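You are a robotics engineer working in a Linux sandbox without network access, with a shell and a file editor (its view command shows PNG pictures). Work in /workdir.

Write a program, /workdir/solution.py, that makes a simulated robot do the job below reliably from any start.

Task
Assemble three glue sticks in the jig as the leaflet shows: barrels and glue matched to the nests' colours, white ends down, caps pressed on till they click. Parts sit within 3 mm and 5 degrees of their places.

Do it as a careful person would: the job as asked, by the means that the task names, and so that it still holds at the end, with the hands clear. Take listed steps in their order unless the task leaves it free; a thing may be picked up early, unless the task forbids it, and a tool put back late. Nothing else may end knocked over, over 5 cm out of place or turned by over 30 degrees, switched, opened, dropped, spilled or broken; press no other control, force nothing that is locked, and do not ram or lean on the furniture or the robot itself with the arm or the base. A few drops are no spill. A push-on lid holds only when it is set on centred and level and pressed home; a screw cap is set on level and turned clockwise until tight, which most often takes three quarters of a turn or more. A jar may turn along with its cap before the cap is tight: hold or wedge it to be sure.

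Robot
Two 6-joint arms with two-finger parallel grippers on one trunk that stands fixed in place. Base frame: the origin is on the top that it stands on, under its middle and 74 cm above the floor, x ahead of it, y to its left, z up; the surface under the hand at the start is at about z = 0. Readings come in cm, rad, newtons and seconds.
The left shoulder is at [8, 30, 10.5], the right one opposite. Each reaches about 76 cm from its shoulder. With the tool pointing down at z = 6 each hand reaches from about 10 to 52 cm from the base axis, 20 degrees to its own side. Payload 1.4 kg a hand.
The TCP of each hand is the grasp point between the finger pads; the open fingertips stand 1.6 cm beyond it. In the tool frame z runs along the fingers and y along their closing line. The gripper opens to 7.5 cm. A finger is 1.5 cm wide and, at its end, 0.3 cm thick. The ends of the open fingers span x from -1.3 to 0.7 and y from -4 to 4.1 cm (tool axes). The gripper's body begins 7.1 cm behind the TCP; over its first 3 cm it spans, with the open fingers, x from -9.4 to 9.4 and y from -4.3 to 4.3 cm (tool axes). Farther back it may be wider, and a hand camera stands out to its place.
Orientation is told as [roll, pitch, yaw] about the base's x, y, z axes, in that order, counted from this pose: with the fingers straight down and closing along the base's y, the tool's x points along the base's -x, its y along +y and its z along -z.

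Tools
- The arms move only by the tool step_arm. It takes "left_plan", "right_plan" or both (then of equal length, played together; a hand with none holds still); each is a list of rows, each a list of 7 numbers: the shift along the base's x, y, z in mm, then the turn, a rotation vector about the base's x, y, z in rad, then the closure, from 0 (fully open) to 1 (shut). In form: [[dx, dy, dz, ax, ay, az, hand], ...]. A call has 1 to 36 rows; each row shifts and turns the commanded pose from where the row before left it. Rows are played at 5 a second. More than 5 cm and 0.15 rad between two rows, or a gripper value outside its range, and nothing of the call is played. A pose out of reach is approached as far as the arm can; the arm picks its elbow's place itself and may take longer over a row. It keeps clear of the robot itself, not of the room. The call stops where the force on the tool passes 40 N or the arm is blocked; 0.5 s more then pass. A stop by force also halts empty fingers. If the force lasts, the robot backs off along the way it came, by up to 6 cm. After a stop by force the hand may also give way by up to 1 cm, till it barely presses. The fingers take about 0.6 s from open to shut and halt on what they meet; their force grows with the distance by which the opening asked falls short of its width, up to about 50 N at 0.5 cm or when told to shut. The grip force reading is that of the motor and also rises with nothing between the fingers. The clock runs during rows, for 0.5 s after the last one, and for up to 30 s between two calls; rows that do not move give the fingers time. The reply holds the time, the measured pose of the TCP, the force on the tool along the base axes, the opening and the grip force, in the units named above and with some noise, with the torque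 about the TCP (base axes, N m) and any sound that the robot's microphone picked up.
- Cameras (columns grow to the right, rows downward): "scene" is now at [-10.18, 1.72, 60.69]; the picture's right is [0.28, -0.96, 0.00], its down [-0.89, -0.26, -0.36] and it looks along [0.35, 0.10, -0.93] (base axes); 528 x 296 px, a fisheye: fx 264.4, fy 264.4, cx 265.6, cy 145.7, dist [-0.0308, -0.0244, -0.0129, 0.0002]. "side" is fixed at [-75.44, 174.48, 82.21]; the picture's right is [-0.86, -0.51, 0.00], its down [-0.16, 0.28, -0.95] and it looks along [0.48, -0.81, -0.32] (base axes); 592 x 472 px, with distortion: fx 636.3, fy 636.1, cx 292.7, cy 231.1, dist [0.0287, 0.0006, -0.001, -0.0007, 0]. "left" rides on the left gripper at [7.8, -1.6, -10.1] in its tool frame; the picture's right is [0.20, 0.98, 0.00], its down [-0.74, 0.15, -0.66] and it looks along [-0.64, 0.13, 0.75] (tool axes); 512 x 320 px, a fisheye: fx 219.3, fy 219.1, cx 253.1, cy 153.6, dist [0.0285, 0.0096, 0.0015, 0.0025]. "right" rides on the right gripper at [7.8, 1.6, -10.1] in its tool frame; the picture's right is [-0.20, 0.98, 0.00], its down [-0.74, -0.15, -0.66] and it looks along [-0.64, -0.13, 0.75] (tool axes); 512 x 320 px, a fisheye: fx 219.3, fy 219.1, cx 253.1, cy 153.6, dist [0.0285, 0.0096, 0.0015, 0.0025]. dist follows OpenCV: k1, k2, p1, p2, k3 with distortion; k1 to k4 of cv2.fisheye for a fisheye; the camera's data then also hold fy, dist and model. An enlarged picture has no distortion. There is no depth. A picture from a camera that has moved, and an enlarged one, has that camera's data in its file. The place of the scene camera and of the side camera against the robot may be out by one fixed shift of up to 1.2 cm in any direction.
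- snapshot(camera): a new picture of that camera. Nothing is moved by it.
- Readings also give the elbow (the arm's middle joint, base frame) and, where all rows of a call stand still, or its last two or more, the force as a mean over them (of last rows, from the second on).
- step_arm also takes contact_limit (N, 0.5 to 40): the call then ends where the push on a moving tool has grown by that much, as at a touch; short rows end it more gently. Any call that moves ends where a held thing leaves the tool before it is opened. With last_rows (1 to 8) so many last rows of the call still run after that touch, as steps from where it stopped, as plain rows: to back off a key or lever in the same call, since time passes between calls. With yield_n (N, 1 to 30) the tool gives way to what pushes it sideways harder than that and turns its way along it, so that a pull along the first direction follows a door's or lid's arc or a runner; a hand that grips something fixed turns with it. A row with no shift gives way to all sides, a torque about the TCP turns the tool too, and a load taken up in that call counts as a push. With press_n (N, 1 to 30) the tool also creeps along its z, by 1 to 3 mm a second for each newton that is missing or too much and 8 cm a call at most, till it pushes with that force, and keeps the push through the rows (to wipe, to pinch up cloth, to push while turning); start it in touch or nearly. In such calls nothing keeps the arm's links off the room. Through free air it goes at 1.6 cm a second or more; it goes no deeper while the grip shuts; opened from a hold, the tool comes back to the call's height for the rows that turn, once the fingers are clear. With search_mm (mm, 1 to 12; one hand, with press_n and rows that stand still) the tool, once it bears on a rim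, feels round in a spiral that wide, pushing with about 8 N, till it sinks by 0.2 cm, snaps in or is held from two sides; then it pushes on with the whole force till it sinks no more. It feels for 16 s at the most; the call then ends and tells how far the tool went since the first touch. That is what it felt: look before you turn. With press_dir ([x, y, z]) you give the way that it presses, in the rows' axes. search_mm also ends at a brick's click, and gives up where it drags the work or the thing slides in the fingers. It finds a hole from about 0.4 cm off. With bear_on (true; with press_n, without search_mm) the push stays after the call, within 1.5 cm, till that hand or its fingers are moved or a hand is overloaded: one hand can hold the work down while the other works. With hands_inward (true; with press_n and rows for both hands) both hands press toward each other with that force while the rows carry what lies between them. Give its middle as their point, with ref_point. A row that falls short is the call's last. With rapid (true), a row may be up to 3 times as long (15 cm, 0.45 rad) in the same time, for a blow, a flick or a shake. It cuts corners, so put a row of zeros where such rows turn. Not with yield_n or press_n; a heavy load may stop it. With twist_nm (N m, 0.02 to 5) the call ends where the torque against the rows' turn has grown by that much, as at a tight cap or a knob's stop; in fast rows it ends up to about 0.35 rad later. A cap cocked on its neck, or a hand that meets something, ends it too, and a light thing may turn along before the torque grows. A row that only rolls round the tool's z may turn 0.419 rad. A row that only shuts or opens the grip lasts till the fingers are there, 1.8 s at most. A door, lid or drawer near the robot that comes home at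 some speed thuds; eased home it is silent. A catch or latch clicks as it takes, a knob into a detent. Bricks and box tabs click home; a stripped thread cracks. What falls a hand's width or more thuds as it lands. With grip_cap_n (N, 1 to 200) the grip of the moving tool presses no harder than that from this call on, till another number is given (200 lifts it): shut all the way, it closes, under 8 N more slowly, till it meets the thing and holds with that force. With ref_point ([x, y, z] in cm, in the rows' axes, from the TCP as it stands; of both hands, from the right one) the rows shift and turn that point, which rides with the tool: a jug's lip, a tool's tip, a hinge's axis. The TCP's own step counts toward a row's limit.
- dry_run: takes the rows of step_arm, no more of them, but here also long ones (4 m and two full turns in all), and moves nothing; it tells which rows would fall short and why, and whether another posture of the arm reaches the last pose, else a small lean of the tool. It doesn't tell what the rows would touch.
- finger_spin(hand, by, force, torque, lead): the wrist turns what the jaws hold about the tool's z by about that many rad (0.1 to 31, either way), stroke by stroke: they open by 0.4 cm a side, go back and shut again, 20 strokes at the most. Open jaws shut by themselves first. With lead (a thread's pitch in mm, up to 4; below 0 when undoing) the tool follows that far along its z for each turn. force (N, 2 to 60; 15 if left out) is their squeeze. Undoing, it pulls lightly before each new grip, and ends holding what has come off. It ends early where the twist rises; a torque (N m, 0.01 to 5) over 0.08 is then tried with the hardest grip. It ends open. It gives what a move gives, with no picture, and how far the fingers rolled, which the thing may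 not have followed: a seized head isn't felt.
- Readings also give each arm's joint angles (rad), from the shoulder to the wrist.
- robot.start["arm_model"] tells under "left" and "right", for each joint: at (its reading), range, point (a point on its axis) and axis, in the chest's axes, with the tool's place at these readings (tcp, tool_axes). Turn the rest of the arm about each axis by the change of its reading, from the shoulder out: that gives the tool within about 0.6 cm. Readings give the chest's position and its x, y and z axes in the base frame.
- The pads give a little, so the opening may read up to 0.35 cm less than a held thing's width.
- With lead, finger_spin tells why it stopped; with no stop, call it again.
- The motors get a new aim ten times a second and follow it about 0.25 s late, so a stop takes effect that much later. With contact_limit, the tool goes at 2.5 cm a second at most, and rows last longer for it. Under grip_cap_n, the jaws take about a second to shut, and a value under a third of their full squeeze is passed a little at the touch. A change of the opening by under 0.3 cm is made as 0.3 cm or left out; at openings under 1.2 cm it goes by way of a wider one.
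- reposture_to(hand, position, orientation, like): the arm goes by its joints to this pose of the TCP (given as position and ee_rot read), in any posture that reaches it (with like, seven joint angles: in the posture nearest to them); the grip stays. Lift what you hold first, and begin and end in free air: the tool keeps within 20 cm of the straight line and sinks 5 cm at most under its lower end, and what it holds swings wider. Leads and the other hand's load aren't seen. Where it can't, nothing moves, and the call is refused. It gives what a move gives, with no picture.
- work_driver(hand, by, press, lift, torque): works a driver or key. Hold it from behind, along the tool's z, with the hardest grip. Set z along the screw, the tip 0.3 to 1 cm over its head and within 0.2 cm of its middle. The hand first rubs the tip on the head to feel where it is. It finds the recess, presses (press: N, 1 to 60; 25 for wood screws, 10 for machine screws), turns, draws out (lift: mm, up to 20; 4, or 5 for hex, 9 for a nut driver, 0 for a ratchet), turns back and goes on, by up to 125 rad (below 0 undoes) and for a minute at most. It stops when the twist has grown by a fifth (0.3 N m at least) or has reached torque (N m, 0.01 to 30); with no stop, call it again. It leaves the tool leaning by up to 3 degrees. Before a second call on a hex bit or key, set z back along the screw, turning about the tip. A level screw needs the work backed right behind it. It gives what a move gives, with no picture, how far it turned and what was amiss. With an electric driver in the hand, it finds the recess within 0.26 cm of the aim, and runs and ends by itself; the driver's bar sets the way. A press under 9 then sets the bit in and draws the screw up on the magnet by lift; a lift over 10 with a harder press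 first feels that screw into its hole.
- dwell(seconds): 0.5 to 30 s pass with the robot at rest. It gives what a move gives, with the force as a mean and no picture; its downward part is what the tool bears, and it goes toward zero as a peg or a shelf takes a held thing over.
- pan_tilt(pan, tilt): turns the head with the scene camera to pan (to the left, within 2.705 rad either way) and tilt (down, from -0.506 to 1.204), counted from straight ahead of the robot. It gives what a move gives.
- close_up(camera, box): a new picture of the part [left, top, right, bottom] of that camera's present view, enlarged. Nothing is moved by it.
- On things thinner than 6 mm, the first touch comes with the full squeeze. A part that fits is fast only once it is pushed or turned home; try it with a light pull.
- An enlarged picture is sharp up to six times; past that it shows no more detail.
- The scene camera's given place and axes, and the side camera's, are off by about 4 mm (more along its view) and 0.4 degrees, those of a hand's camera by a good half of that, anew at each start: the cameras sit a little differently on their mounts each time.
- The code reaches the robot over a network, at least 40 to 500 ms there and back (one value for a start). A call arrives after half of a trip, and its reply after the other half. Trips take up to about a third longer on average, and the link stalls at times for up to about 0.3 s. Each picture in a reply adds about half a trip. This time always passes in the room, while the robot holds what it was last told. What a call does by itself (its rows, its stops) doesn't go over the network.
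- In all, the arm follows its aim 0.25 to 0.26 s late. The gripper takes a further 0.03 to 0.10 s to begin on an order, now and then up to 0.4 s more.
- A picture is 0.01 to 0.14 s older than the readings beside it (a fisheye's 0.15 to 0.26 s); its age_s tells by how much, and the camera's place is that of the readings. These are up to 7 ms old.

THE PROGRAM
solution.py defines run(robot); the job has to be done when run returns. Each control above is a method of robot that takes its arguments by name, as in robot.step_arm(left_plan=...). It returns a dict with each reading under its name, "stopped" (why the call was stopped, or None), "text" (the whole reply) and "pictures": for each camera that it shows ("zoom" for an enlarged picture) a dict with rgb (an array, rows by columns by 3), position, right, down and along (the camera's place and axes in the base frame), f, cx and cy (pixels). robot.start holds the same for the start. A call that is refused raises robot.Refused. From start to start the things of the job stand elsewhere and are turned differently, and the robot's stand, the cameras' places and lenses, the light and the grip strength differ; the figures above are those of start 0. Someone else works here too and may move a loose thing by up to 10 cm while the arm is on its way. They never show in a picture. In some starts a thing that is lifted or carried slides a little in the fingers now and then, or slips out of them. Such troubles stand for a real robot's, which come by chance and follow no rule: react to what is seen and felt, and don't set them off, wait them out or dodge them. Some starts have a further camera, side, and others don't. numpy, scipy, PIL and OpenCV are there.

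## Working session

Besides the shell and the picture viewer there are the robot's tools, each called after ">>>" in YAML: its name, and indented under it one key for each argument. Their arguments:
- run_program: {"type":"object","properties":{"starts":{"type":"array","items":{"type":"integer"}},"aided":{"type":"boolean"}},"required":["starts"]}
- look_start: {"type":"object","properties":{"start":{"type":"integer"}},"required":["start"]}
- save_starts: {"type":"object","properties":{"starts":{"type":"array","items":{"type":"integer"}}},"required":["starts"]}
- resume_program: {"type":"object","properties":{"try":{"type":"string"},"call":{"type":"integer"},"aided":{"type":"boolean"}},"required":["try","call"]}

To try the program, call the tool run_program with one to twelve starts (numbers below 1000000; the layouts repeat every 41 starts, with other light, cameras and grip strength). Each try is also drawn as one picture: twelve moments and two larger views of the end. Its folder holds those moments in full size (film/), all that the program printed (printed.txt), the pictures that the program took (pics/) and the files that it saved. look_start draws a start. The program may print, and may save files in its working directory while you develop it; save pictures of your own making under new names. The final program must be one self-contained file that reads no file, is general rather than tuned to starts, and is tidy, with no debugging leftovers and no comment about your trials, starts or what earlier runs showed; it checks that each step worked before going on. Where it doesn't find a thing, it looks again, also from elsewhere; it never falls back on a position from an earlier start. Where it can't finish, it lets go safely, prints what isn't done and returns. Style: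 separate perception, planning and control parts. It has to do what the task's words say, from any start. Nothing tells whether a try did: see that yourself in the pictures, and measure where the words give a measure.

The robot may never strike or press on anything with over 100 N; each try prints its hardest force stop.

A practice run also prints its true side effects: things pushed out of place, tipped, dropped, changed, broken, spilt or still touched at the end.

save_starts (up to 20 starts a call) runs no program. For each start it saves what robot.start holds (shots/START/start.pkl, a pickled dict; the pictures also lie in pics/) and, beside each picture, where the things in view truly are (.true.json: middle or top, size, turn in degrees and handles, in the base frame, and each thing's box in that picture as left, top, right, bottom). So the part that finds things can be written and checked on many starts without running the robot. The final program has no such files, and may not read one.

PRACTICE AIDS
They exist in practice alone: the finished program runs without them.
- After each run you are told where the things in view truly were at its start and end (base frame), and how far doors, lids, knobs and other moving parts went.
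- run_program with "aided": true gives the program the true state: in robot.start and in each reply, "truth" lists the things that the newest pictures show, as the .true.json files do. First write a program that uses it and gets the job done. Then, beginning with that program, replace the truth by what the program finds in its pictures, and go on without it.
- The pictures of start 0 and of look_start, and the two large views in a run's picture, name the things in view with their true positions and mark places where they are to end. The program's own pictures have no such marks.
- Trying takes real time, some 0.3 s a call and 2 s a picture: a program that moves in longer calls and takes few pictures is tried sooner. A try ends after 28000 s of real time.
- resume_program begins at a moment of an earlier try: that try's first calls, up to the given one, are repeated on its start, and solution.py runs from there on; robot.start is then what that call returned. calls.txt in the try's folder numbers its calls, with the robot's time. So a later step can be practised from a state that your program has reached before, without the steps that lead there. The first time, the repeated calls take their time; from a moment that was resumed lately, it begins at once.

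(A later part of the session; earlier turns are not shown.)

View /workdir/view/m1.png

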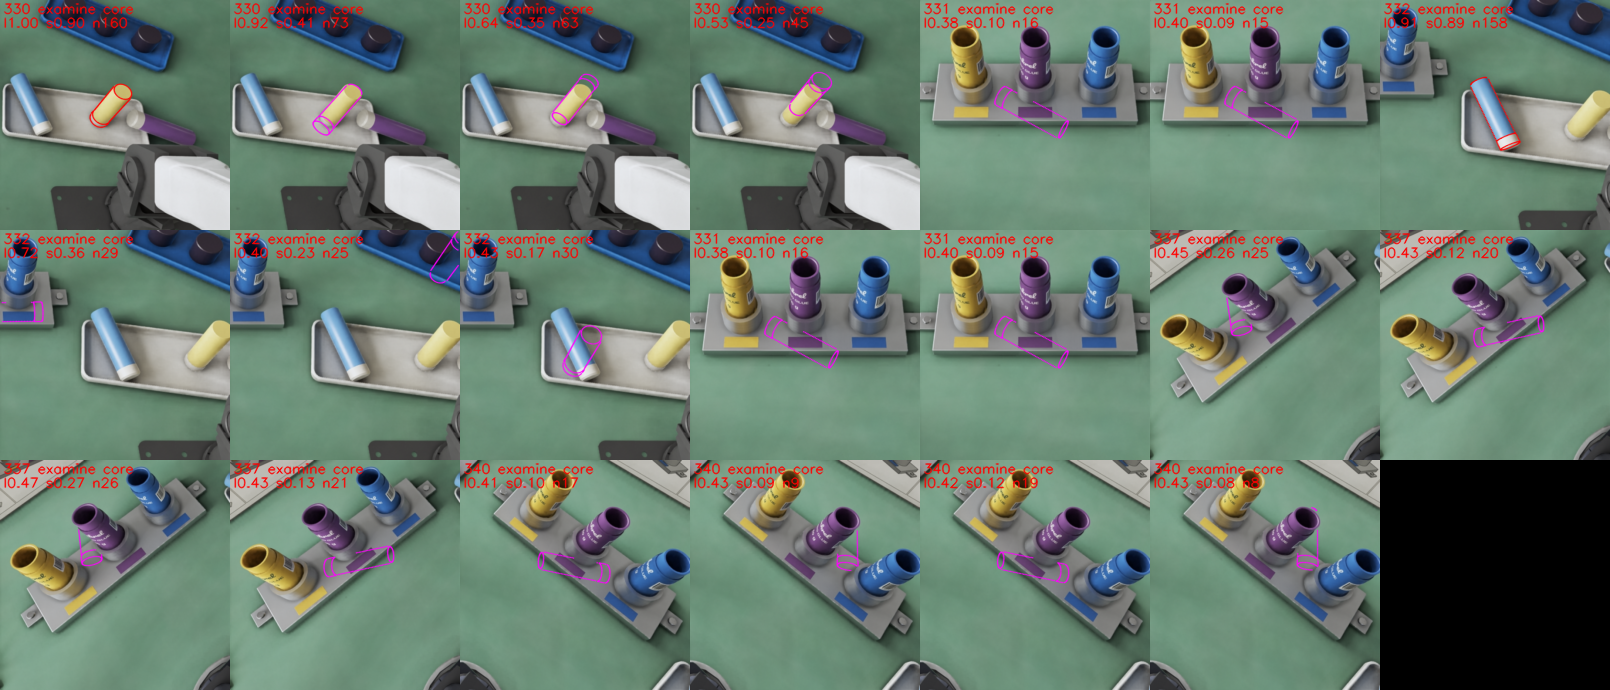

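```bash
cd /workdir; wc -l dev/p*.py; cat dev/build.sh; cat dev/p1_base.py
```

```text
   142 dev/p1_base.py
   417 dev/p2_see.py
   335 dev/p2b_survey.py
   407 dev/p3_plan.py
   187 dev/p4_ctrl.py
   471 dev/p5_task.py
    96 dev/p9_dev.py
  2055 total
#!/bin/bash
cd /workdir/dev
cat p1_base.py p2_see.py p2b_survey.py p3_plan.py p4_ctrl.py p5_task.py > ../final.py
if [ "$1" = final ]; then cp ../final.py ../solution.py; else cat ../final.py p9_dev.py > ../solution.py; echo "DROPS=dict($1)" >> ../solution.py; fi
python3 -m py_compile ../solution.py && wc -l ../solution.py
"""Assembles three glue sticks in their jig: barrels, then glue cores, then caps.

The head camera surveys the bench. Each arm calibrates its joint readings on the jig with its hand
camera, and that camera then guides every grasp and every insertion. Lengths are in cm, angles in
rad, and poses are 4 x 4 matrices in the base frame.
"""
import contextlib
import itertools
from dataclasses import dataclass, replace

import cv2
import numpy as np
from scipy.ndimage import gaussian_filter1d
from scipy.optimize import least_squares
from scipy.sparse.csgraph import dijkstra
from scipy.spatial import ConvexHull
from scipy.spatial.transform import Rotation

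# ======================================================================================
# Geometry
# ======================================================================================

EX, EY, UP = np.eye(3)


def norm(v):
    return np.linalg.norm(v, axis=-1)


def unit(v):
    return v / (norm(v)[..., None] + 1e-12)


def turn(vector):
    """Rotation matrices of rotation vectors."""
    vector = np.asarray(vector, float)
    return Rotation.from_rotvec(vector.reshape(-1, 3)).as_matrix().reshape(vector.shape + (3,))


def turn_vector(matrix):
    """Rotation vectors of rotation matrices."""
    return Rotation.from_matrix(matrix.reshape(-1, 3, 3)).as_rotvec().reshape(matrix.shape[:-1])


def nearest_rotation(matrix):
    u, _, vt = np.linalg.svd(np.array(matrix, float))
    return u @ vt


def make_pose(position=(0, 0, 0), rotation=np.eye(3)):
    position = np.asarray(position, float)
    pose = np.zeros(np.broadcast_shapes(position.shape[:-1], rotation.shape[:-2]) + (4, 4))
    pose[..., :3, :3], pose[..., :3, 3], pose[..., 3, 3] = rotation, position, 1
    return pose


def origin(pose):
    return pose[..., :3, 3]


def axis_of(pose):
    return pose[..., :3, 2]


def inverse(pose):
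    return np.linalg.inv(pose)


def carry(pose, points):
    """Points (k, 3) of a pose's own frame, in the outer frame."""
    return np.asarray(points, float) @ np.swapaxes(pose[..., :3, :3], -1, -2) + origin(pose)[..., None, :]


def raised(pose, height):
    return make_pose(np.multiply.outer(height, UP)) @ pose


def swing(start, end):
    """The smallest rotation that takes one direction to another."""
    normal = np.cross(start, end)
    normal = np.where(norm(normal)[..., None] > 1e-9, normal, EY)
    angle = np.arccos(np.clip(np.sum(unit(start) * unit(end), -1), -1, 1))
    return turn(unit(normal) * angle[..., None])


def angle_between(a, b):
    return np.arccos(np.clip(np.sum(unit(a) * unit(b), -1), -1, 1))


def heading(yaw):
    return np.stack([np.cos(yaw), np.sin(yaw), np.zeros_like(yaw)], -1)


def axial_pose(foot, axis):
    """A pose with z along the axis, y level and x as far down as it can be."""
    yaw, lean = np.arctan2(axis[..., 1], axis[..., 0]), angle_between(axis, UP)
    return make_pose(foot, turn(np.multiply.outer(yaw, UP)) @ turn(np.multiply.outer(lean, EY)))


def twist_between(start, end):
    """Shift of the origin and rotation vector that take one pose to another."""
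    rotation = end[..., :3, :3] @ np.swapaxes(start[..., :3, :3], -1, -2)
    return np.concatenate([origin(end) - origin(start), turn_vector(rotation)], -1)


def motion(twist, pivot):
    """The rigid motion that turns about a pivot and then shifts."""
    rotation = turn(twist[..., 3:])
    return make_pose(pivot + twist[..., :3] - rotation @ pivot, rotation)


class Solid:
    """A convex body: an obstacle to the arms and to the view."""

    def __init__(self, corners):
        corners = np.asarray(corners, float)
        planes = np.unique(ConvexHull(corners).equations.round(5), axis=0)
        self.normals, self.offsets = planes[:, :3], planes[:, 3]
        self.low, self.high = corners.min(0), corners.max(0)

    @classmethod
    def box(cls, pose, xs, ys, zs):
        return cls(carry(pose, list(itertools.product(xs, ys, zs))))

    @classmethod
    def rod(cls, start, end, radius):
        ring = radius * heading(np.arange(12) * np.pi / 6) @ swing(UP, end - start).T
        return cls(np.vstack([start + ring, end + ring]))

    def distance(self, points):
        return (points @ self.normals.T + self.offsets).max(-1)

    def hides(self, eye, points, margin=0.0):
        """Whether the line of sight to each point passes through the body."""
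        start = self.normals @ eye + self.offsets - margin
        rate = (points - eye) @ self.normals.T
        crossing = -start / np.where(np.abs(rate) < 1e-9, 1e-9, rate)
        enter = np.where(rate < 0, crossing, 0).max(-1)
        leave = np.where(rate >= 0, crossing, 1).min(-1)
        return np.maximum(enter, 0) < np.minimum(leave, 1)
```

```bash
cd /workdir; cat dev/p2_see.py
```

```text
# ======================================================================================
# Perception
# ======================================================================================

HUES = {"yellow": 48, "purple": 279, "blue": 210}
TONES = (*HUES, "label", "pale", "dark", "bench", "shade", "any")
TONE = {name: index for index, name in enumerate(TONES)}


def ramp(value, zero, one):
    return np.clip((value - zero) / (one - zero), 0, 1)


def camera_pose(picture):
    axes = nearest_rotation([picture["right"], picture["down"], picture["along"]])
    return make_pose(picture["position"], axes.T)


class Lens:
    """The projection of a fisheye camera or of an enlarged, undistorted picture."""

    def __init__(self, picture):
        self.focal = np.array([picture["f"], picture.get("fy", picture["f"])])
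        self.centre = np.array([picture["cx"], picture["cy"]])
        self.bend = picture["dist"] if picture.get("model") == "fisheye" else None
        self.size = np.array(np.shape(picture["rgb"])[1::-1])

    def project(self, local):
        if self.bend is None:
            return self.centre + self.focal * local[..., :2] / np.maximum(local[..., 2:], 1e-2)
        radial = norm(local[..., :2]) + 1e-9
        angle = np.arctan2(radial, local[..., 2])
        bent = angle * np.polyval([*self.bend[::-1], 1], np.minimum(angle, 1.4) ** 2)
        return self.centre + self.focal * local[..., :2] * (bent / radial)[..., None]

    def covers(self, pixels, border=3):
        return ((pixels >= border) & (pixels <= self.size - 1 - border)).all(-1)


class View:
    """A picture, the best known pose of its camera, and each pixel's likeness to each tone."""

    def __init__(self, picture, pose, gains):
        self.lens, self.pose, self.eye = Lens(picture), pose, origin(pose)
        self.image = cv2.GaussianBlur(np.asarray(picture["rgb"], np.float32), (0, 0), 0.8)
        balanced = self.image * np.float32(gains) / 255
        hue, saturation, value = cv2.split(cv2.cvtColor(balanced, cv2.COLOR_RGB2HSV))

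        def near(centre, width):
            return ramp(np.abs((hue - centre + 180) % 360 - 180), width + 10, width)

        vivid = ramp(saturation, 0.13, 0.24) * ramp(value * saturation, 0.015, 0.04)
        colours = [near(centre, 22) * vivid for centre in HUES.values()]
        bench = near(140, 38) * ramp(saturation, 0.08, 0.18)
        level = np.median(value[bench > 0.5]) if (bench > 0.5).mean() > 0.03 else 0.62
        red, green, _ = cv2.split(balanced / np.float32(max(level, 0.6)))
        dark = ramp(green, 0.72, 0.52) * ramp(np.abs(green - red + 0.04), 0.13, 0.085)
        pale = ramp(saturation, 0.26, 0.16) * ramp(value / level, 0.5, 0.75) * (1 - bench)
        shade = ramp(value / level, 0.4, 0.2)
        self.tones = np.stack([*colours, np.max(colours, 0), pale, dark, bench, shade, np.ones_like(hue)])

    def project(self, points):
        return self.lens.project((points - self.eye) @ self.pose[:3, :3])

    def tone_at(self, pixels, tones):
        column, row = np.moveaxis(np.clip(np.rint(pixels), 0, self.lens.size - 1).astype(int), -1, 0)
        return self.tones[tones, row, column]

    def colour_at(self, pixels):
        """Interpolated colours at pixels (n, m, 2)."""
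        return cv2.remap(self.image, pixels.astype(np.float32), None, cv2.INTER_LINEAR,
                         borderMode=cv2.BORDER_REPLICATE)

    def shows(self, points, blinds):
        shown = self.lens.covers(self.project(points))
        for solid in blinds:
            shown &= ~solid.hides(self.eye, points, 0.08)
        return shown


@dataclass
class Edges:
    """Points on a model's edges, with the direction to the side on which their tone lies."""
    points: np.ndarray
    tangents: np.ndarray
    inward: np.ndarray
    tones: np.ndarray
    facing: np.ndarray

    @classmethod
    def joined(cls, pieces):
        shapes = (3,), (3,), (3,), (), ()
        return cls(*(np.concatenate([np.broadcast_to(piece[i], (len(piece[0]),) + shape) for piece in pieces])
                     for i, shape in enumerate(shapes)))


@dataclass(frozen=True)
class Shape:
    """A round part. Its frame has the origin in the end that goes down and z along its axis."""
    length: float
    radius: float
    bed: float      # mean height of what it may lie on
    walls: tuple    # (from, to, radius, tone)
    rings: tuple    # (height, radius, tone, side of the tone along z or 0 on an end face, end that shows all of it)


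KINDS = ("barrel", "core", "cap")    # in the order of assembly
BARREL_WALLS = (0.3, 1.3, 1.675, "pale"), (1.7, 8.5, 1.675, "own"), (9.0, 10.2, 1.51, "own")
BARREL_RINGS = ((0.0, 1.48, "pale", 1, -1), (1.41, 1.65, "own", 1, 0), (8.4, 1.69, "any", -1, 0),
                (8.8, 1.65, "any", -1, 0))
SHAPES = {
    "barrel": Shape(10.4, 1.65, 0.6, BARREL_WALLS,
                    (*BARREL_RINGS, (10.4, 1.51, "own", -1, 1), (10.4, 1.33, "any", 0, 1))),
    "filled barrel": Shape(11.0, 1.65, 0.6, (*BARREL_WALLS, (10.65, 10.8, 1.2, "own")),
                           (*BARREL_RINGS, (10.4, 1.51, "any", -1, 0), (10.4, 1.33, "any", -1, 0),
                            (11.0, 1.08, "own", -1, 1))),
    "core": Shape(8.8, 1.25, 0.25, ((0.3, 1.1, 1.24, "pale"), (1.4, 8.5, 1.2, "own")),
                  ((0.18, 1.22, "pale", 1, -1), (1.22, 1.22, "own", 1, 0), (8.8, 1.08, "own", -1, 1))),
    "cap": Shape(2.9, 1.8, 0.25, ((0.1, 2.7, 1.78, "dark"),),
                 ((0.0, 1.78, "dark", 1, -1), (2.9, 1.7, "dark", -1, 1))),
}


def sight_axes(poses, eye):
    """Directions from a round thing's axis towards the eye and across; the eye's distance and height."""
    sight = eye - origin(poses)
    height = np.sum(sight * axis_of(poses), -1)
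    radial = sight - height[..., None] * axis_of(poses)
    return unit(radial), np.cross(axis_of(poses), unit(radial)), norm(radial), height


def silhouette(pose, eye, low, high, radius, tone):
    """The two straight outlines of a cylinder."""
    toward, across, distance, _ = sight_axes(pose, eye)
    centres = carry(pose, np.outer(np.linspace(low, high, int((high - low) / 0.2) + 2), UP))
    rim = np.arccos(min(radius / distance, 1))
    for side in (-1, 1):
        out = np.cos(rim) * toward + side * np.sin(rim) * across
        yield centres + radius * out, axis_of(pose), -out, tone, distance > 2 * radius


class RoundModel:
    """How a barrel, a core or a cap looks."""

    def __init__(self, kind, colour):
        self.shape = SHAPES[kind]
        self.tone = {**TONE, "own": TONE[colour or "dark"]}

    def probes(self, poses, eye):
        """Points that should (weight > 0) or should not (weight < 0) show a tone."""
        shape, own = self.shape, self.tone["own"]
        toward, across, distance, height = sight_axes(poses, eye)
        rows = []
        for low, high, radius, tone in shape.walls:
            for level in np.linspace(low + 0.1, high - 0.1, int(high - low + 2)):
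                for angle in (-1.0, -0.45, 0.45, 1.0):
                    rows.append((level, radius * np.cos(angle), radius * np.sin(angle), self.tone[tone], 1, 0))
                rows += [(level, 0.15, side * (radius + 0.35), own, -1.5, 0) for side in (-1, 1)]
                if self.tone[tone] != own:
                    rows += [(level, 0.9 * radius, side * 0.4 * radius, own, -1, 0) for side in (-1, 1)]
        for level, end, (*_, radius, tone) in ((0, -1, shape.walls[0]), (shape.length, 1, shape.walls[-1])):
            for x, y, _ in heading(np.linspace(-1.2, 1.2, 7)):
                rows.append((level + 0.2 * end, (radius + 0.3) * x, (radius + 0.3) * y, own, -1.5, end))
                rows.append((level - 0.3 * end, (radius - 0.2) * x, (radius - 0.2) * y, self.tone[tone], 1, end))
        level, depth, side, tones, weights, end = np.array(rows).T
        face_shows = end * (height[..., None] - level) > 0.6 * distance[..., None] * (weights > 0)
        depth = np.where(face_shows, -depth, depth)
        points = (origin(poses)[..., None, :] + level[:, None] * axis_of(poses)[..., None, :]
                  + depth[..., None] * toward[..., None, :] + side[:, None] * across[..., None, :])
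        return points, tones.astype(int), weights

    def edges(self, pose, eye):
        foot, axis = origin(pose), axis_of(pose)
        toward, across, distance, height = sight_axes(pose, eye)
        pieces = []
        for low, high, radius, tone in self.shape.walls:
            pieces += silhouette(pose, eye, low, high, radius, self.tone[tone])
        angles = (np.arange(48) + 0.5) * np.pi / 24
        out = np.outer(np.cos(angles), toward) + np.outer(np.sin(angles), across)
        for level, radius, tone, side, end in self.shape.rings:
            near = (distance * np.cos(angles) > radius + 0.12 * distance) & (side != 0)
            open_end = end * (height - level) > 0.05 * distance
            inward = np.where(near[:, None], side * axis, -out)
            tones = np.where(open_end & (near | (tone == "dark")), TONE["any"], self.tone[tone])
            pieces.append((foot + level * axis + radius * out, np.cross(axis, out), inward, tones, near | open_end))
        return Edges.joined(pieces)


def cap_end_is_open(view, face, blinds):
    """Whether the end of a cap at this pose shows the shaded hollow or the even top; None if it is not clear."""
    radii = np.array([0.3, 0.6, 0.9, 1.15, 1.3, 1.4, 1.6, 1.66, 1.72])
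    points = carry(face, np.multiply.outer(radii, heading(np.arange(24) * np.pi / 12)))
    if abs(unit(view.eye - origin(face)) @ axis_of(face)) < 0.3 or view.shows(points, blinds).mean() < 0.9:
        return None
    grey = view.colour_at(view.project(points)).mean(-1) + 1e-3
    evenness = np.divide(*np.percentile(grey[:5], (10, 90)))
    inside_to_rim = np.median(grey[4:6].min(0) / grey[6:].max(0))
    flatness = 0.35 * evenness + 0.65 * inside_to_rim
    return None if 0.5 < flatness < 0.57 else bool(flatness <= 0.5)


class JigModel:
    """The jig: three nests in a row along y on a plate, each with a colour label on its -x side."""
    NESTS = (7.5, 0.0, -7.5)
    FLOOR, RIM, RADIUS = 1.2, 4.0, 2.4
    PLATE_X, PLATE_Y = (-4.5, 3.4), (-11.96, 11.96)
    LABEL_X, LABEL_Y = (-4.1, -2.7), 2.0
    WALLS = [Solid.rod(nest * EY, nest * EY + 4.0 * UP, 2.4) for nest in NESTS]

    def __init__(self, colours):
        self.colours = colours

    @classmethod
    def label_points(cls, nest):
        return np.array([(x, nest + y, cls.FLOOR) for x in (-3.8, -3.4, -3.0) for y in (-1.6, -0.8, 0, 0.8, 1.6)])

    @classmethod
    def plate_points(cls):
        return np.array([(x, y, cls.FLOOR) for x in (-3.9, -3.0, 2.6) for y in (-11.0, -4.7, -2.8, 2.8, 4.7, 11.0)])

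    def probes(self, poses, eye):
        labels = [(self.label_points(nest), colour, 1) for nest, colour in zip(self.NESTS, self.colours)]
        around = [(x, nest + y, self.FLOOR) for nest in self.NESTS
                  for x, y in [*itertools.product((-4.6, -2.3), (-1.7, 1.7)), (-4.6, 0), (-3.4, -2.6), (-3.4, 2.6)]]
        bench = [(x, y, 0) for x in (-5.8, 6.5) for y in np.linspace(-11, 11, 6)]
        groups = (*labels, (around, "label", -1.5), (self.plate_points(), "bench", -1), (bench, "bench", 1))
        return grouped_probes(poses, groups)

    def edges(self, pose, eye):
        pieces = []
        out = heading(np.arange(40) * np.pi / 20)
        viewpoint = carry(inverse(pose), [eye])[0]
        for nest in self.NESTS:
            pieces += silhouette(make_pose(nest * EY), viewpoint, self.FLOOR + 0.3, self.RIM - 0.2, self.RADIUS, TONE["any"])
            for radius, level in ((self.RADIUS, self.RIM), (1.91, self.RIM), (1.706, self.RIM - 0.22)):
                points = np.array([0, nest, level]) + radius * out
                sight = unit(viewpoint - points)
                facing = (sight[:, 2] > 0.1) & ((level == self.RIM) | (sight[:, 2] > np.sum(sight * out, 1) + 0.05))
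                pieces.append((points, np.cross(UP, out), -out, TONE["any"], facing))
            pieces += self._outline(self.LABEL_X, (nest - self.LABEL_Y, nest + self.LABEL_Y), 0.3, "label")
        pieces += self._outline(self.PLATE_X, self.PLATE_Y, 0.8, "any")
        edges, rotation = Edges.joined(pieces), pose[:3, :3]
        points = carry(pose, edges.points)
        for nest, wall in zip(self.NESTS, self.WALLS):
            own = (edges.points[:, 2] > self.FLOOR) & (np.abs(edges.points[:, 1] - nest) < self.RADIUS + 0.1)
            edges.facing &= own | ~wall.hides(viewpoint, edges.points, 0.15)
        return Edges(points, edges.tangents @ rotation.T, edges.inward @ rotation.T, edges.tones, edges.facing)

    def _outline(self, xs, ys, step, tone):
        corners = np.array([(xs[i], ys[j], self.FLOOR) for i, j in ((0, 0), (1, 0), (1, 1), (0, 1))])
        for start, end in zip(corners, np.roll(corners, -1, 0)):
            points = np.linspace(start, end, int(norm(end - start) / step) + 2)[1:-1]
            yield points, unit(end - start), np.cross(UP, unit(end - start)), TONE[tone], True


class LeafletModel:
    """The leaflet on its stand: origin in the middle of its lower edge, x towards the back."""
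    HALF_WIDTH, HEIGHT, LEAN, DEPTH = 21.1, 26.3, 0.53, 19.3

    def probes(self, poses, eye):
        along, heights = np.linspace(-20.3, 20.3, 15), (2, 6, 10, 14, 18, 22)
        sheet = [(self.LEAN * z, y, z) for z in (0.6, 1.2) for y in along]
        sheet += [(self.LEAN * z, y, z) for z in heights for y in along[[0, -1]]]
        beside = [(self.LEAN * z, y, z) for z in heights for y in (-22, 22)]
        front = [(x, y, 0) for x in (-0.9, -2.0) for y in along]
        groups = (sheet, "pale", 1), (beside, "pale", -1), (front, "pale", -0.5), (front, "bench", 0.5)
        return grouped_probes(poses, groups)

    def solid(self, pose):
        side = (0, 0), (self.LEAN * self.HEIGHT, self.HEIGHT), (self.LEAN * self.HEIGHT + 2, self.HEIGHT), (self.DEPTH, 0)
        return Solid(carry(pose, [(x, y, z) for x, z in side for y in (-self.HALF_WIDTH, self.HALF_WIDTH)]))


def grouped_probes(poses, groups):
    points = np.vstack([group[0] for group in groups])
    tones = np.concatenate([[TONE[tone]] * len(members) for members, tone, _ in groups])
    weights = np.concatenate([[weight] * len(members) for members, _, weight in groups])
    return carry(poses, points), tones, weights


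class Guess:
    """An expected pose with its uncertainty: shifts and turns about a pivot, one sigma each."""

    def __init__(self, pose, shifts, turns, pivot=None):
        self.pose, self.pivot = pose, origin(pose) if pivot is None else pivot
        self.spread = np.array([[*shift, 0, 0, 0] for shift in shifts] + [[0, 0, 0, *axis] for axis in turns])

    def at(self, sigmas):
        return motion(sigmas @ self.spread, self.pivot) @ self.pose


@dataclass
class Sighting:
    pose: np.ndarray
    likeness: float          # agreement of the tones, at most 1
    support: float           # share of the visible edge points that the picture confirms
    count: int               # number of confirmed edge points
    sigmas: np.ndarray       # where it lies from the guess
    covariance: np.ndarray   # of the twist about the eye, from the picture alone

    @property
    def sure(self):
        return self.support > 0.5 and self.count >= 30 and self.merit > 0.72

    @property
    def merit(self):
        return self.support + 0.5 * self.likeness

    @property
    def credit(self):
        return self.merit - 0.01 * self.sigmas @ self.sigmas


def likeness(view, model, poses, blinds=()):
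    """How well the picture's tones agree with the model at each pose; hidden probes count little."""
    points, tones, weights = model.probes(poses, view.eye)
    shown = view.shows(points, blinds)
    agreement = (view.tone_at(view.project(points), tones) * shown) @ weights
    positive = np.maximum(weights, 0)
    return agreement / (0.8 * (shown @ positive) + 0.2 * positive.sum())


def blinds_near(view, model, guess, blinds):
    """The bodies that may hide part of the model."""
    steps = 2 * np.eye(len(guess.spread))
    points = model.probes(guess.at(np.vstack([steps, -steps])), view.eye)[0]
    return [solid for solid in blinds if solid.hides(view.eye, points, 0.3).any()]


def search(view, model, guess, blinds, seed=0, rounds=10, samples=160):
    """Cross-entropy search for the pose whose tones agree best; returns it in sigmas of the guess."""
    random, size = np.random.default_rng(seed), len(guess.spread)
    mean, covariance = np.zeros(size), 1.7 * np.eye(size)
    for _ in range(rounds):
        tries = np.vstack([mean, random.multivariate_normal(mean, covariance, samples)])
        scores = likeness(view, model, guess.at(tries), blinds) - 0.008 * (tries ** 2).sum(1)
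        best = tries[np.argsort(-scores)[:samples // 10]]
        mean, covariance = best.mean(0), 0.7 * np.cov(best.T) + 0.25 * covariance
    return mean


def find_edges(view, edges, reach):
    """For each model edge point the nearest fitting edge of the picture, along its normal."""
    pixels = view.project(edges.points)
    tangents = unit(view.project(edges.points + 0.01 * edges.tangents) - pixels)
    normals = tangents[:, ::-1] * [1, -1]
    inward = view.project(edges.points + 0.01 * edges.inward) - pixels
    normals *= np.where(np.sum(normals * inward, 1) > 0, -1, 1)[:, None]
    steps = np.arange(-reach - 3, reach + 3.1, 0.5)
    lines = pixels[:, None] + steps[:, None] * normals[:, None]
    profile = sum(view.colour_at(lines + side * tangents[:, None]) for side in (-1.5, 0, 1.5)) / 3
    slope = 2 * norm(gaussian_filter1d(profile, 1.5, axis=1, order=1))
    inside, outside = (view.tone_at(lines + side * normals[:, None], edges.tones[:, None]) for side in (-3, 3))
    inside = np.maximum(inside, 0.3 * view.tone_at(lines - 3 * normals[:, None], TONE["shade"]))
    fitting = np.where(edges.tones[:, None] == TONE["any"], 1, 0.05 + inside * (1 - 0.75 * outside))
    peak = (slope >= np.roll(slope, 1, 1)) & (slope > np.roll(slope, -1, 1)) & (np.abs(steps) <= reach)
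    merit = peak * (slope > 2.0) * np.sqrt(slope) * fitting * np.exp(-(steps / reach) ** 2)
    rows, best = np.arange(len(pixels)), np.clip(merit.argmax(1), 1, len(steps) - 2)
    before, at, after = (slope[rows, best + k] for k in (-1, 0, 1))
    offset = steps[best] + 0.5 * np.clip(0.5 * (before - after) / (before - 2 * at + after - 1e-6), -0.5, 0.5)
    found = (merit[rows, best] > 0) & (fitting[rows, best] > 0.12)
    return offset, normals, found


def fit_edges(view, model, guess, blinds, sigmas, farthest=0.5):
    """Moves the model from a rough pose onto the picture's edges, looking for them ever less far."""
    reaches = np.array([0.5, 0.4, 0.3, 0.2, 0.13, 0.09, 0.06, 0.06])
    pixels_per_cm = view.lens.focal[0] / norm(origin(guess.pose) - view.eye)
    for reach in np.maximum(reaches[reaches <= farthest] * pixels_per_cm, 2.5):
        edges = model.edges(guess.at(sigmas), view.eye)
        visible = edges.facing & view.shows(edges.points, blinds)
        offset, normals, found = find_edges(view, edges, reach)
        found &= visible

        def shift_by(steps, points=edges.points, normals=normals):
            return np.sum((view.project(carry(steps, points)) - view.project(points)) * normals, -1).T / 1e-3

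        nudges = guess.at(sigmas + 1e-3 * np.eye(len(sigmas))) @ inverse(guess.at(sigmas))
        jacobian, step = shift_by(nudges), np.zeros(len(sigmas))
        for _ in range(6):
            residual = offset - jacobian @ step
            weights = found / (1 + (residual / (reach / 4)) ** 2) / max(1.5, reach / 2) ** 2
            step = np.linalg.solve(jacobian.T * weights @ jacobian + np.eye(len(sigmas)),
                                   jacobian.T @ (weights * offset) - sigmas)
        sigmas = sigmas + step
    confirmed = found & (np.abs(residual) < max(1.2, 0.03 * pixels_per_cm))
    jacobian = shift_by(motion(1e-3 * np.eye(6), view.eye))
    covariance = np.linalg.inv(jacobian.T * (weights * confirmed) @ jacobian + 1e-2 * np.eye(6))
    pose = guess.at(sigmas)
    return Sighting(pose, float(likeness(view, model, pose, blinds)), confirmed.sum() / max(visible.sum(), 1),
                    int(confirmed.sum()), sigmas, covariance)


def locate(view, model, guess, blinds=(), thorough=True):
    """Fits the model's edges from the guess, then from other starts until the fit is good."""
    blinds = blinds_near(view, model, guess, blinds)
    along = np.linalg.lstsq(guess.spread.T, [*axis_of(guess.pose), 0, 0, 0], rcond=None)[0]    # one cm, in sigmas
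    shifts = np.eye(len(along))[:3]
    best = fit_edges(view, model, guess, blinds, 0 * along)

    def improve(enough, starts, farthest=0.5):
        nonlocal best
        starts = iter(starts)
        while not (best.sure and best.support > enough) and (start := next(starts, None)) is not None:
            best = max(best, fit_edges(view, model, guess, blinds, start, farthest), key=lambda fit: fit.credit)

    def both_ways(*steps):
        return [sign * step for step in steps for sign in (1, -1)]

    improve(0.85, (search(view, model, guess, blinds, seed) for seed in [0]))
    if thorough:
        improve(0.85, both_ways(min(0.45, 1.5 / norm(along)) * along))
        improve(0.7, both_ways(*1.6 * shifts, 1.2 * unit(along), 2.4 * unit(along)))
        improve(0.6, (search(view, model, guess, blinds, seed) for seed in (1, 2)))
        nudges = both_ways(0.25 * along, *0.15 * shifts / norm(guess.spread[:3])[:, None])
        improve(0.75, (best.sigmas + nudge for nudge in nudges), 0.13)
    return best
```

```bash
cd /workdir; cat dev/p2b_survey.py
```

```text
@dataclass
class Part:
    kind: str
    colour: str    # None for a cap
    pose: np.ndarray
    ends_known: bool = True

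    def __str__(self):
        return f"{self.colour} {self.kind}" if self.colour else self.kind

    @property
    def key(self):
        return self.kind, self.colour

    @property
    def shape(self):
        return SHAPES[self.kind]

    @property
    def model(self):
        return RoundModel(self.kind, self.colour)

    @property
    def centre(self):
        return origin(self.pose) + self.shape.length / 2 * axis_of(self.pose)

    @property
    def upright(self):
        return abs(axis_of(self.pose)[2]) > 0.95

    @property
    def solid(self):
        return Solid.rod(*carry(self.pose, [(0, 0, 0), (0, 0, self.shape.length)]), 1.02 * self.shape.radius)

    def moved_to(self, pose):
        return replace(self, pose=pose)

    def is_clear_of(self, solids):
        points = carry(self.pose, np.outer(np.linspace(0.2, 0.8, 4) * self.shape.length, UP))
        return all(solid.distance(points).min() > 0.5 * self.shape.radius for solid in solids)

    def tipped(self, angle):
        """The lying part with one end raised."""
        tipping = motion(np.r_[self.shape.length / 2 * abs(np.sin(angle)) * UP, angle * self.pose[:3, 1]], self.centre)
        return self.moved_to(tipping @ self.pose)

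    def look_alikes(self):
        """The poses that a rough search may have taken for this one: a cap is much the same from all sides."""
        if self.kind != "cap":
            return [self]
        axes = [UP, *unit(heading(np.arange(6) * np.pi / 3) + 1.8 * UP), *heading(np.arange(6) * np.pi / 6)]
        return [self.moved_to(axial_pose(self.centre - self.shape.length / 2 * axis, axis)) for axis in axes]

    def read_ends(self, view, blinds):
        """A cap has the same outline either way round: turns the pose round if the end in view demands it."""
        if self.kind == "cap":
            reverse = self.pose @ make_pose(self.shape.length * UP, turn(np.pi * EY))
            near, far = sorted((self.pose, reverse), key=lambda end: norm(origin(end) - view.eye))
            is_open = cap_end_is_open(view, near, blinds)
            if is_open is not None:
                self.pose, self.ends_known = near if is_open else far, True

    def guess(self, across, height, tilt, yaw=0.0):
        """The part near where it is, with these sigmas; a lying part may also be turned by `yaw`."""
        turns = tilt * self.pose[:3, :2].T if self.upright else [4 * tilt * self.pose[:3, 1], (tilt + yaw) * UP]
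        return Guess(self.pose, np.diag([across, across, height]), turns, self.centre)


def grid(*ranges):
    return np.stack(np.meshgrid(*(np.arange(*r) for r in ranges), indexing="ij"), -1).reshape(-1, len(ranges))


def level_poses(places):
    """Poses on the bench from rows of x, y and yaw."""
    return make_pose(places * [1, 1, 0], turn(places * UP))


def level_frame(point, direction):
    """The pose on the bench under a point, with x along a direction."""
    return level_poses(np.array([*point[:2], np.arctan2(direction[1], direction[0])]))


def rate_poses(view, model, poses, blinds):
    """Likeness of many poses; only the best of them are checked for what hides them."""
    scores = np.concatenate([likeness(view, model, chunk) for chunk in np.array_split(poses, len(poses) // 2000 + 1)])
    best = np.argsort(-scores)[:600]
    scores = likeness(view, model, poses[best], blinds)
    order = np.argsort(-scores)
    return poses[best][order], scores[order]


def find_fixture(view, model, places, blinds):
    """The best level pose of a large thing, from a grid of places, and its likeness."""
    poses, _ = rate_poses(view, model, level_poses(places), blinds)
    guess = Guess(poses[0], [EX, EY], [0.05 * UP])
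    pose = guess.at(search(view, model, guess, blinds))
    return pose, float(likeness(view, model, pose, blinds))


def white_gains(colours):
    """The gains that take the tint out of the nearly grey ones among some colours."""
    colours = np.reshape(colours, (-1, 3)).astype(float)
    colours = colours[(colours.max(1) < 245) & (colours.min(1) > 45)]
    tints, tint = colours / colours.mean(1, keepdims=True), np.ones(3)
    for reach in (0.2, 0.12, 0.08, 0.06):
        greyish = (norm(tints - tint) < reach) & (tints[:, 1] < 1.04)
        tint = np.median(tints[greyish], 0) if greyish.sum() > 3 else tint
    return 1 / tint


def plate_colours(view, jig):
    return view.colour_at(view.project(carry(jig, JigModel.plate_points()))[None])


def likely_jigs(view, blinds):
    """The best pose of the jig for each order of its labels, the likeliest first."""
    places = grid((16, 44, 0.9), (-40, 40, 0.9), (-0.4, 0.45, 0.1))
    found = [find_fixture(view, JigModel(order), places, blinds) for order in itertools.permutations(HUES)]
    return [pose for pose, _ in sorted(found, key=lambda pair: -pair[1])]


def read_labels(view, jig):
    """The colour of each nest's label."""
    pixels = [view.project(carry(jig, JigModel.label_points(nest))) for nest in JigModel.NESTS]
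    return max(itertools.permutations(HUES),
               key=lambda order: sum(view.tone_at(at, TONE[colour]).sum() for at, colour in zip(pixels, order)))


def resting_poses(view, kind, colour, spots, blinds):
    """Standing and lying poses at those spots of the bench where the part's tone shows."""
    shape, poses = SHAPES[kind], []
    ends, yaws = ([UP], np.arange(12) * np.pi / 12) if kind == "cap" else ([UP, -UP], np.arange(24) * np.pi / 12)
    for axes, height in ((np.array(ends), 0.3 + shape.length / 2), (heading(yaws), shape.bed + shape.radius)):
        centres = np.c_[spots, np.full(len(spots), height)]
        offsets = 0.6 * shape.radius * view.pose[:3, :2].T
        tone = np.mean([view.tone_at(view.project(centres + sign * offset), TONE[colour or "dark"])
                        for offset in offsets for sign in (-1, 1)], 0)
        centres = centres[tone > 0.45]
        centres = centres[view.shows(centres, blinds)]
        poses.append(axial_pose(centres[:, None] - shape.length / 2 * axes, axes).reshape(-1, 4, 4))
    return poses


def likely_parts(view, kind, colour, spots, blinds, count):
    """The likeliest few standing and lying parts of a kind, at different places, the best first."""
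    rated = []
    for poses in filter(len, resting_poses(view, kind, colour, spots, blinds)):
        parts = []
        for pose, score in zip(*rate_poses(view, RoundModel(kind, colour), poses, blinds)):
            part = Part(kind, colour, pose, ends_known=kind != "cap")
            if score < 0.25 or len(parts) == count:
                break
            if all(norm(part.centre - other.centre) > 2.5 for _, other in parts) and part.is_clear_of(blinds):
                parts.append((score, part))
        rated += parts
    return [part for _, part in sorted(rated, key=lambda pair: -pair[0])]


class Survey:
    """One look at the bench with the head camera, and the close-ups that it takes."""
    CLEAR, ENOUGH = 1.12, 0.85    # merits of a sighting

    def __init__(self, camera, bench, robot_solids):
        self.camera, self.bench, self.robot_solids = camera, bench, robot_solids
        self.whole, self.close_ups = camera.whole(), []

    def blinds(self, *without):
        return self.robot_solids + self.bench.solids(*without)

    def close_up(self, point):
        for view in self.close_ups:
            if view.lens.covers(view.project(point), 0.17 * view.lens.size[0]):
                return view
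        self.close_ups.append(self.camera.close_up(self.whole.pose, [point], 13))
        return self.close_ups[-1]

    def contradicts(self, part):
        """Whether the place of a part is in view, but the part is not there."""
        points, _, weights = part.model.probes(part.pose, self.whole.eye)
        if self.whole.shows(points[weights > 0], self.blinds(part)).mean() < 0.4:
            return False
        nearby = make_pose(grid((-0.3, 0.4, 0.3), (-0.3, 0.4, 0.3), (0, 1))) @ part.pose
        return likeness(self.whole, part.model, nearby, self.blinds(part)).max() < 0.3

    def examine(self, view, part, guess, doubt):
        """Fits a part to a close-up, as (merit, part); `doubt` counts against it."""
        blinds = self.blinds()
        seen = locate(view, part.model, guess, blinds, thorough=False)
        part = part.moved_to(seen.pose)
        if not (seen.sure and seen.likeness > 0.4 and part.is_clear_of(blinds)):
            return 0, None
        part.read_ends(view, blinds)
        return seen.merit - doubt - 0.12 * self.bench.misses_near(part), part

    def find(self, kind, colour):
        """The best sighting of such a part among what is not explained yet, as (merit, part)."""
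        blinds, tried, found = self.blinds(), [], [(0, None)]

        def best():
            return max(found, key=lambda option: option[0])

        for rough in likely_parts(self.whole, kind, colour, self.bench.spots(0.8), blinds, 5):
            view = self.close_up(rough.centre)
            if not any(view is other for other, _ in tried):
                for part in likely_parts(view, kind, colour, self.bench.spots(0.5), blinds, 2):
                    guess = part.guess(0.4, 0.2 if part.upright else 0.8 * part.shape.bed, 0.012, 0.12)
                    found.append(self.examine(view, part, guess, 0.15 * (part.upright == (kind == "barrel"))))
                    tried.append((view, part))
            if best()[0] > self.CLEAR:
                return best()
        for view, part in tried[:6]:    # it may have fallen and lean on something
            for other in part.look_alikes():
                guess = Guess(other.pose, 0.4 * np.eye(3), 0.15 * other.pose[:3, :2].T, other.centre)
                found.append(self.examine(view, other, guess, 0.1))
        return best()

    def update(self):
        """Strikes off the parts that are gone and looks for those that are missing, the clearest first."""
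        bench = self.bench
        bench.loose = [part for part in bench.loose if not self.contradicts(part)]
        while bench.missing():
            doubtful, before = [], len(bench.loose)
            for kind, colour in bench.missing():
                merit, part = self.find(kind, colour)
                if merit > self.CLEAR:
                    bench.add(part)
                elif merit > self.ENOUGH:
                    doubtful.append((merit, part))
            if len(bench.loose) == before:
                if not doubtful:
                    return
                bench.add(max(doubtful, key=lambda option: option[0])[1])


class Bench:
    """What is known of the things on the bench."""
    SEATS = {"barrel": JigModel.FLOOR, "core": 3.4, "cap": 10.05}    # heights of the parts' lower ends when home
    POLE = Solid.rod(np.zeros(3), np.array([-12.0, 0, 62]), 5.7)   # carries the head
    POLE_FOOT = Solid.rod(np.zeros(3), np.array([-5.0, 0, 26]), 5.5)
    REACH = 56    # from an arm's base

    def __init__(self, jig, model, arm_bases):
        self.jig, self.jig_model, self.arm_bases, self.leaflet = jig, model, np.array(arm_bases), None
        self.nests = {colour: carry(jig, [nest * EY])[0] for colour, nest in zip(model.colours, JigModel.NESTS)}
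        self.nest_solids = [Solid.rod(nest, nest + JigModel.RIM * UP, JigModel.RADIUS) for nest in self.nests.values()]
        self.plate = Solid.box(jig, JigModel.PLATE_X, (-14.5, 14.5), (0, JigModel.FLOOR))
        self.loose, self.not_found, self.placed, self.holders = [], [], {}, {}

    def seated(self, kind, colour):
        """A part as it sits in the finished stick of that colour."""
        return Part(kind, None if kind == "cap" else colour, make_pose(self.nests[colour] + self.SEATS[kind] * UP))

    def is_home(self, part, colour):
        return norm(part.centre - self.seated(part.kind, colour).centre) < 0.6

    def place(self, kind, colour):
        self.placed[kind, colour] = self.seated(kind, colour)

    def stick(self, colour):
        """The parts that are home in a stick."""
        return [self.placed[kind, colour] for kind in KINDS if (kind, colour) in self.placed]

    def sits_on(self, part, colour):
        return part.upright and norm((part.centre - self.nests[colour])[:2]) < 1.0

    def loose_for(self, kind, colour):
        """The parts that may go into a stick; one that already sits on it comes before all others."""
        parts = [part for part in self.loose if part.kind == kind and part.colour in (colour, None)]
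        return [part for part in parts if self.sits_on(part, colour)] or parts

    def spots(self, step):
        """Places on the bench that an arm may reach."""
        spots = grid((-8, 64, step), (-76, 76, step))
        return spots[norm(spots[:, None] - self.arm_bases[:, :2]).min(1) < self.REACH]

    def missing(self):
        """Kind and colour of each part that is neither in place nor known to be lying about."""
        wanted = [self.seated(*step).key for step in itertools.product(KINDS, self.nests) if step not in self.placed]
        for part in self.loose:
            wanted.remove(part.key)
        return wanted

    def misses_near(self, part):
        """How often a hand has looked for such a part at this place in vain."""
        return sum(other.key == part.key and norm(other.centre - part.centre) < 1.2 for other in self.not_found)

    def add(self, part):
        """Notes a loose part, with the cradle under a raised barrel and the tray around three parts in a row."""
        self.loose.append(part)
        if part.kind == "barrel" and not part.upright and part.centre[2] > 2.15:
            frame = level_frame(origin(part.pose), axis_of(part.pose))
            rail_and_pegs = ((-3.25, 3.25), (0, 1.0)), ((-2.15, -1.7), (0, 2.45)), ((1.7, 2.15), (0, 2.45))
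            blocks = [Solid.box(frame, (x - 0.35, x + 0.35), ys, zs) for x in (1.6, 7.4) for ys, zs in rail_and_pegs]
            self.holders.setdefault(str(part), blocks)
        row = np.array([other.centre for other in self.loose if other.kind == part.kind and other.upright])
        if len(row) == 3:
            _, spreads, ways = np.linalg.svd((row - row.mean(0)) * [1, 1, 0])
            if 7.5 < spreads[0] < 9.5 and spreads[1] < 0.8:
                frame = level_frame(row.mean(0), ways[0])
                rims = [((-10, 10), side * np.array([3.6, 4])) for side in (-1, 1)]
                rims += [(side * np.array([9.6, 10]), (-4, 4)) for side in (-1, 1)]
                self.holders[part.kind] = [Solid.box(frame, xs, ys, (0, 1.2)) for xs, ys in rims]

    def remove(self, part):
        self.loose = [other for other in self.loose if other is not part]

    def seen_in_seat(self, view, kind, colour, blinds, shift=np.zeros(3)):
        """The part as a view shows it in or on its stick, or None; `shift` is the view's known error."""
        part = self.seated(kind, colour)
        guess = part.moved_to(make_pose(shift) @ part.pose).guess(0.15, 0.4, 0.015)
        seen = locate(view, part.model, guess, blinds + self.solids(self.placed.get((kind, colour))))
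        needed = 0.75 if kind == "core" else 0.55    # the rim of an empty barrel is much like a core's
        return part.moved_to(make_pose(-shift) @ seen.pose) if seen.sure and seen.support > needed else None

    def fixtures(self):
        leaflet = [] if self.leaflet is None else [LeafletModel().solid(self.leaflet)]
        return [*leaflet, *self.nest_solids]

    def solids(self, *without):
        """Everything that stands up from the bench, but for some parts."""
        parts = [part for part in [*self.loose, *self.placed.values()] if not any(part is other for other in without)]
        return self.fixtures() + [part.solid for part in parts]

    def obstacles(self, *without):
        return [self.POLE, self.plate, *itertools.chain(*self.holders.values()), *self.solids(*without)]

    def free_spots(self, view, blinds):
        """Places near the jig where the picture shows bare bench all around."""
        spots = carry(self.jig, grid((-16, 13, 4), (-36, 45, 4), (0, 1)))
        around = spots[:, None] + np.vstack([radius * heading(np.arange(12) * np.pi / 6) for radius in (2, 4.5, 7)])
        bare = view.tone_at(view.project(around), TONE["bench"]) * view.shows(around, blinds)
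        return spots[bare.mean(1) > 0.9]
```

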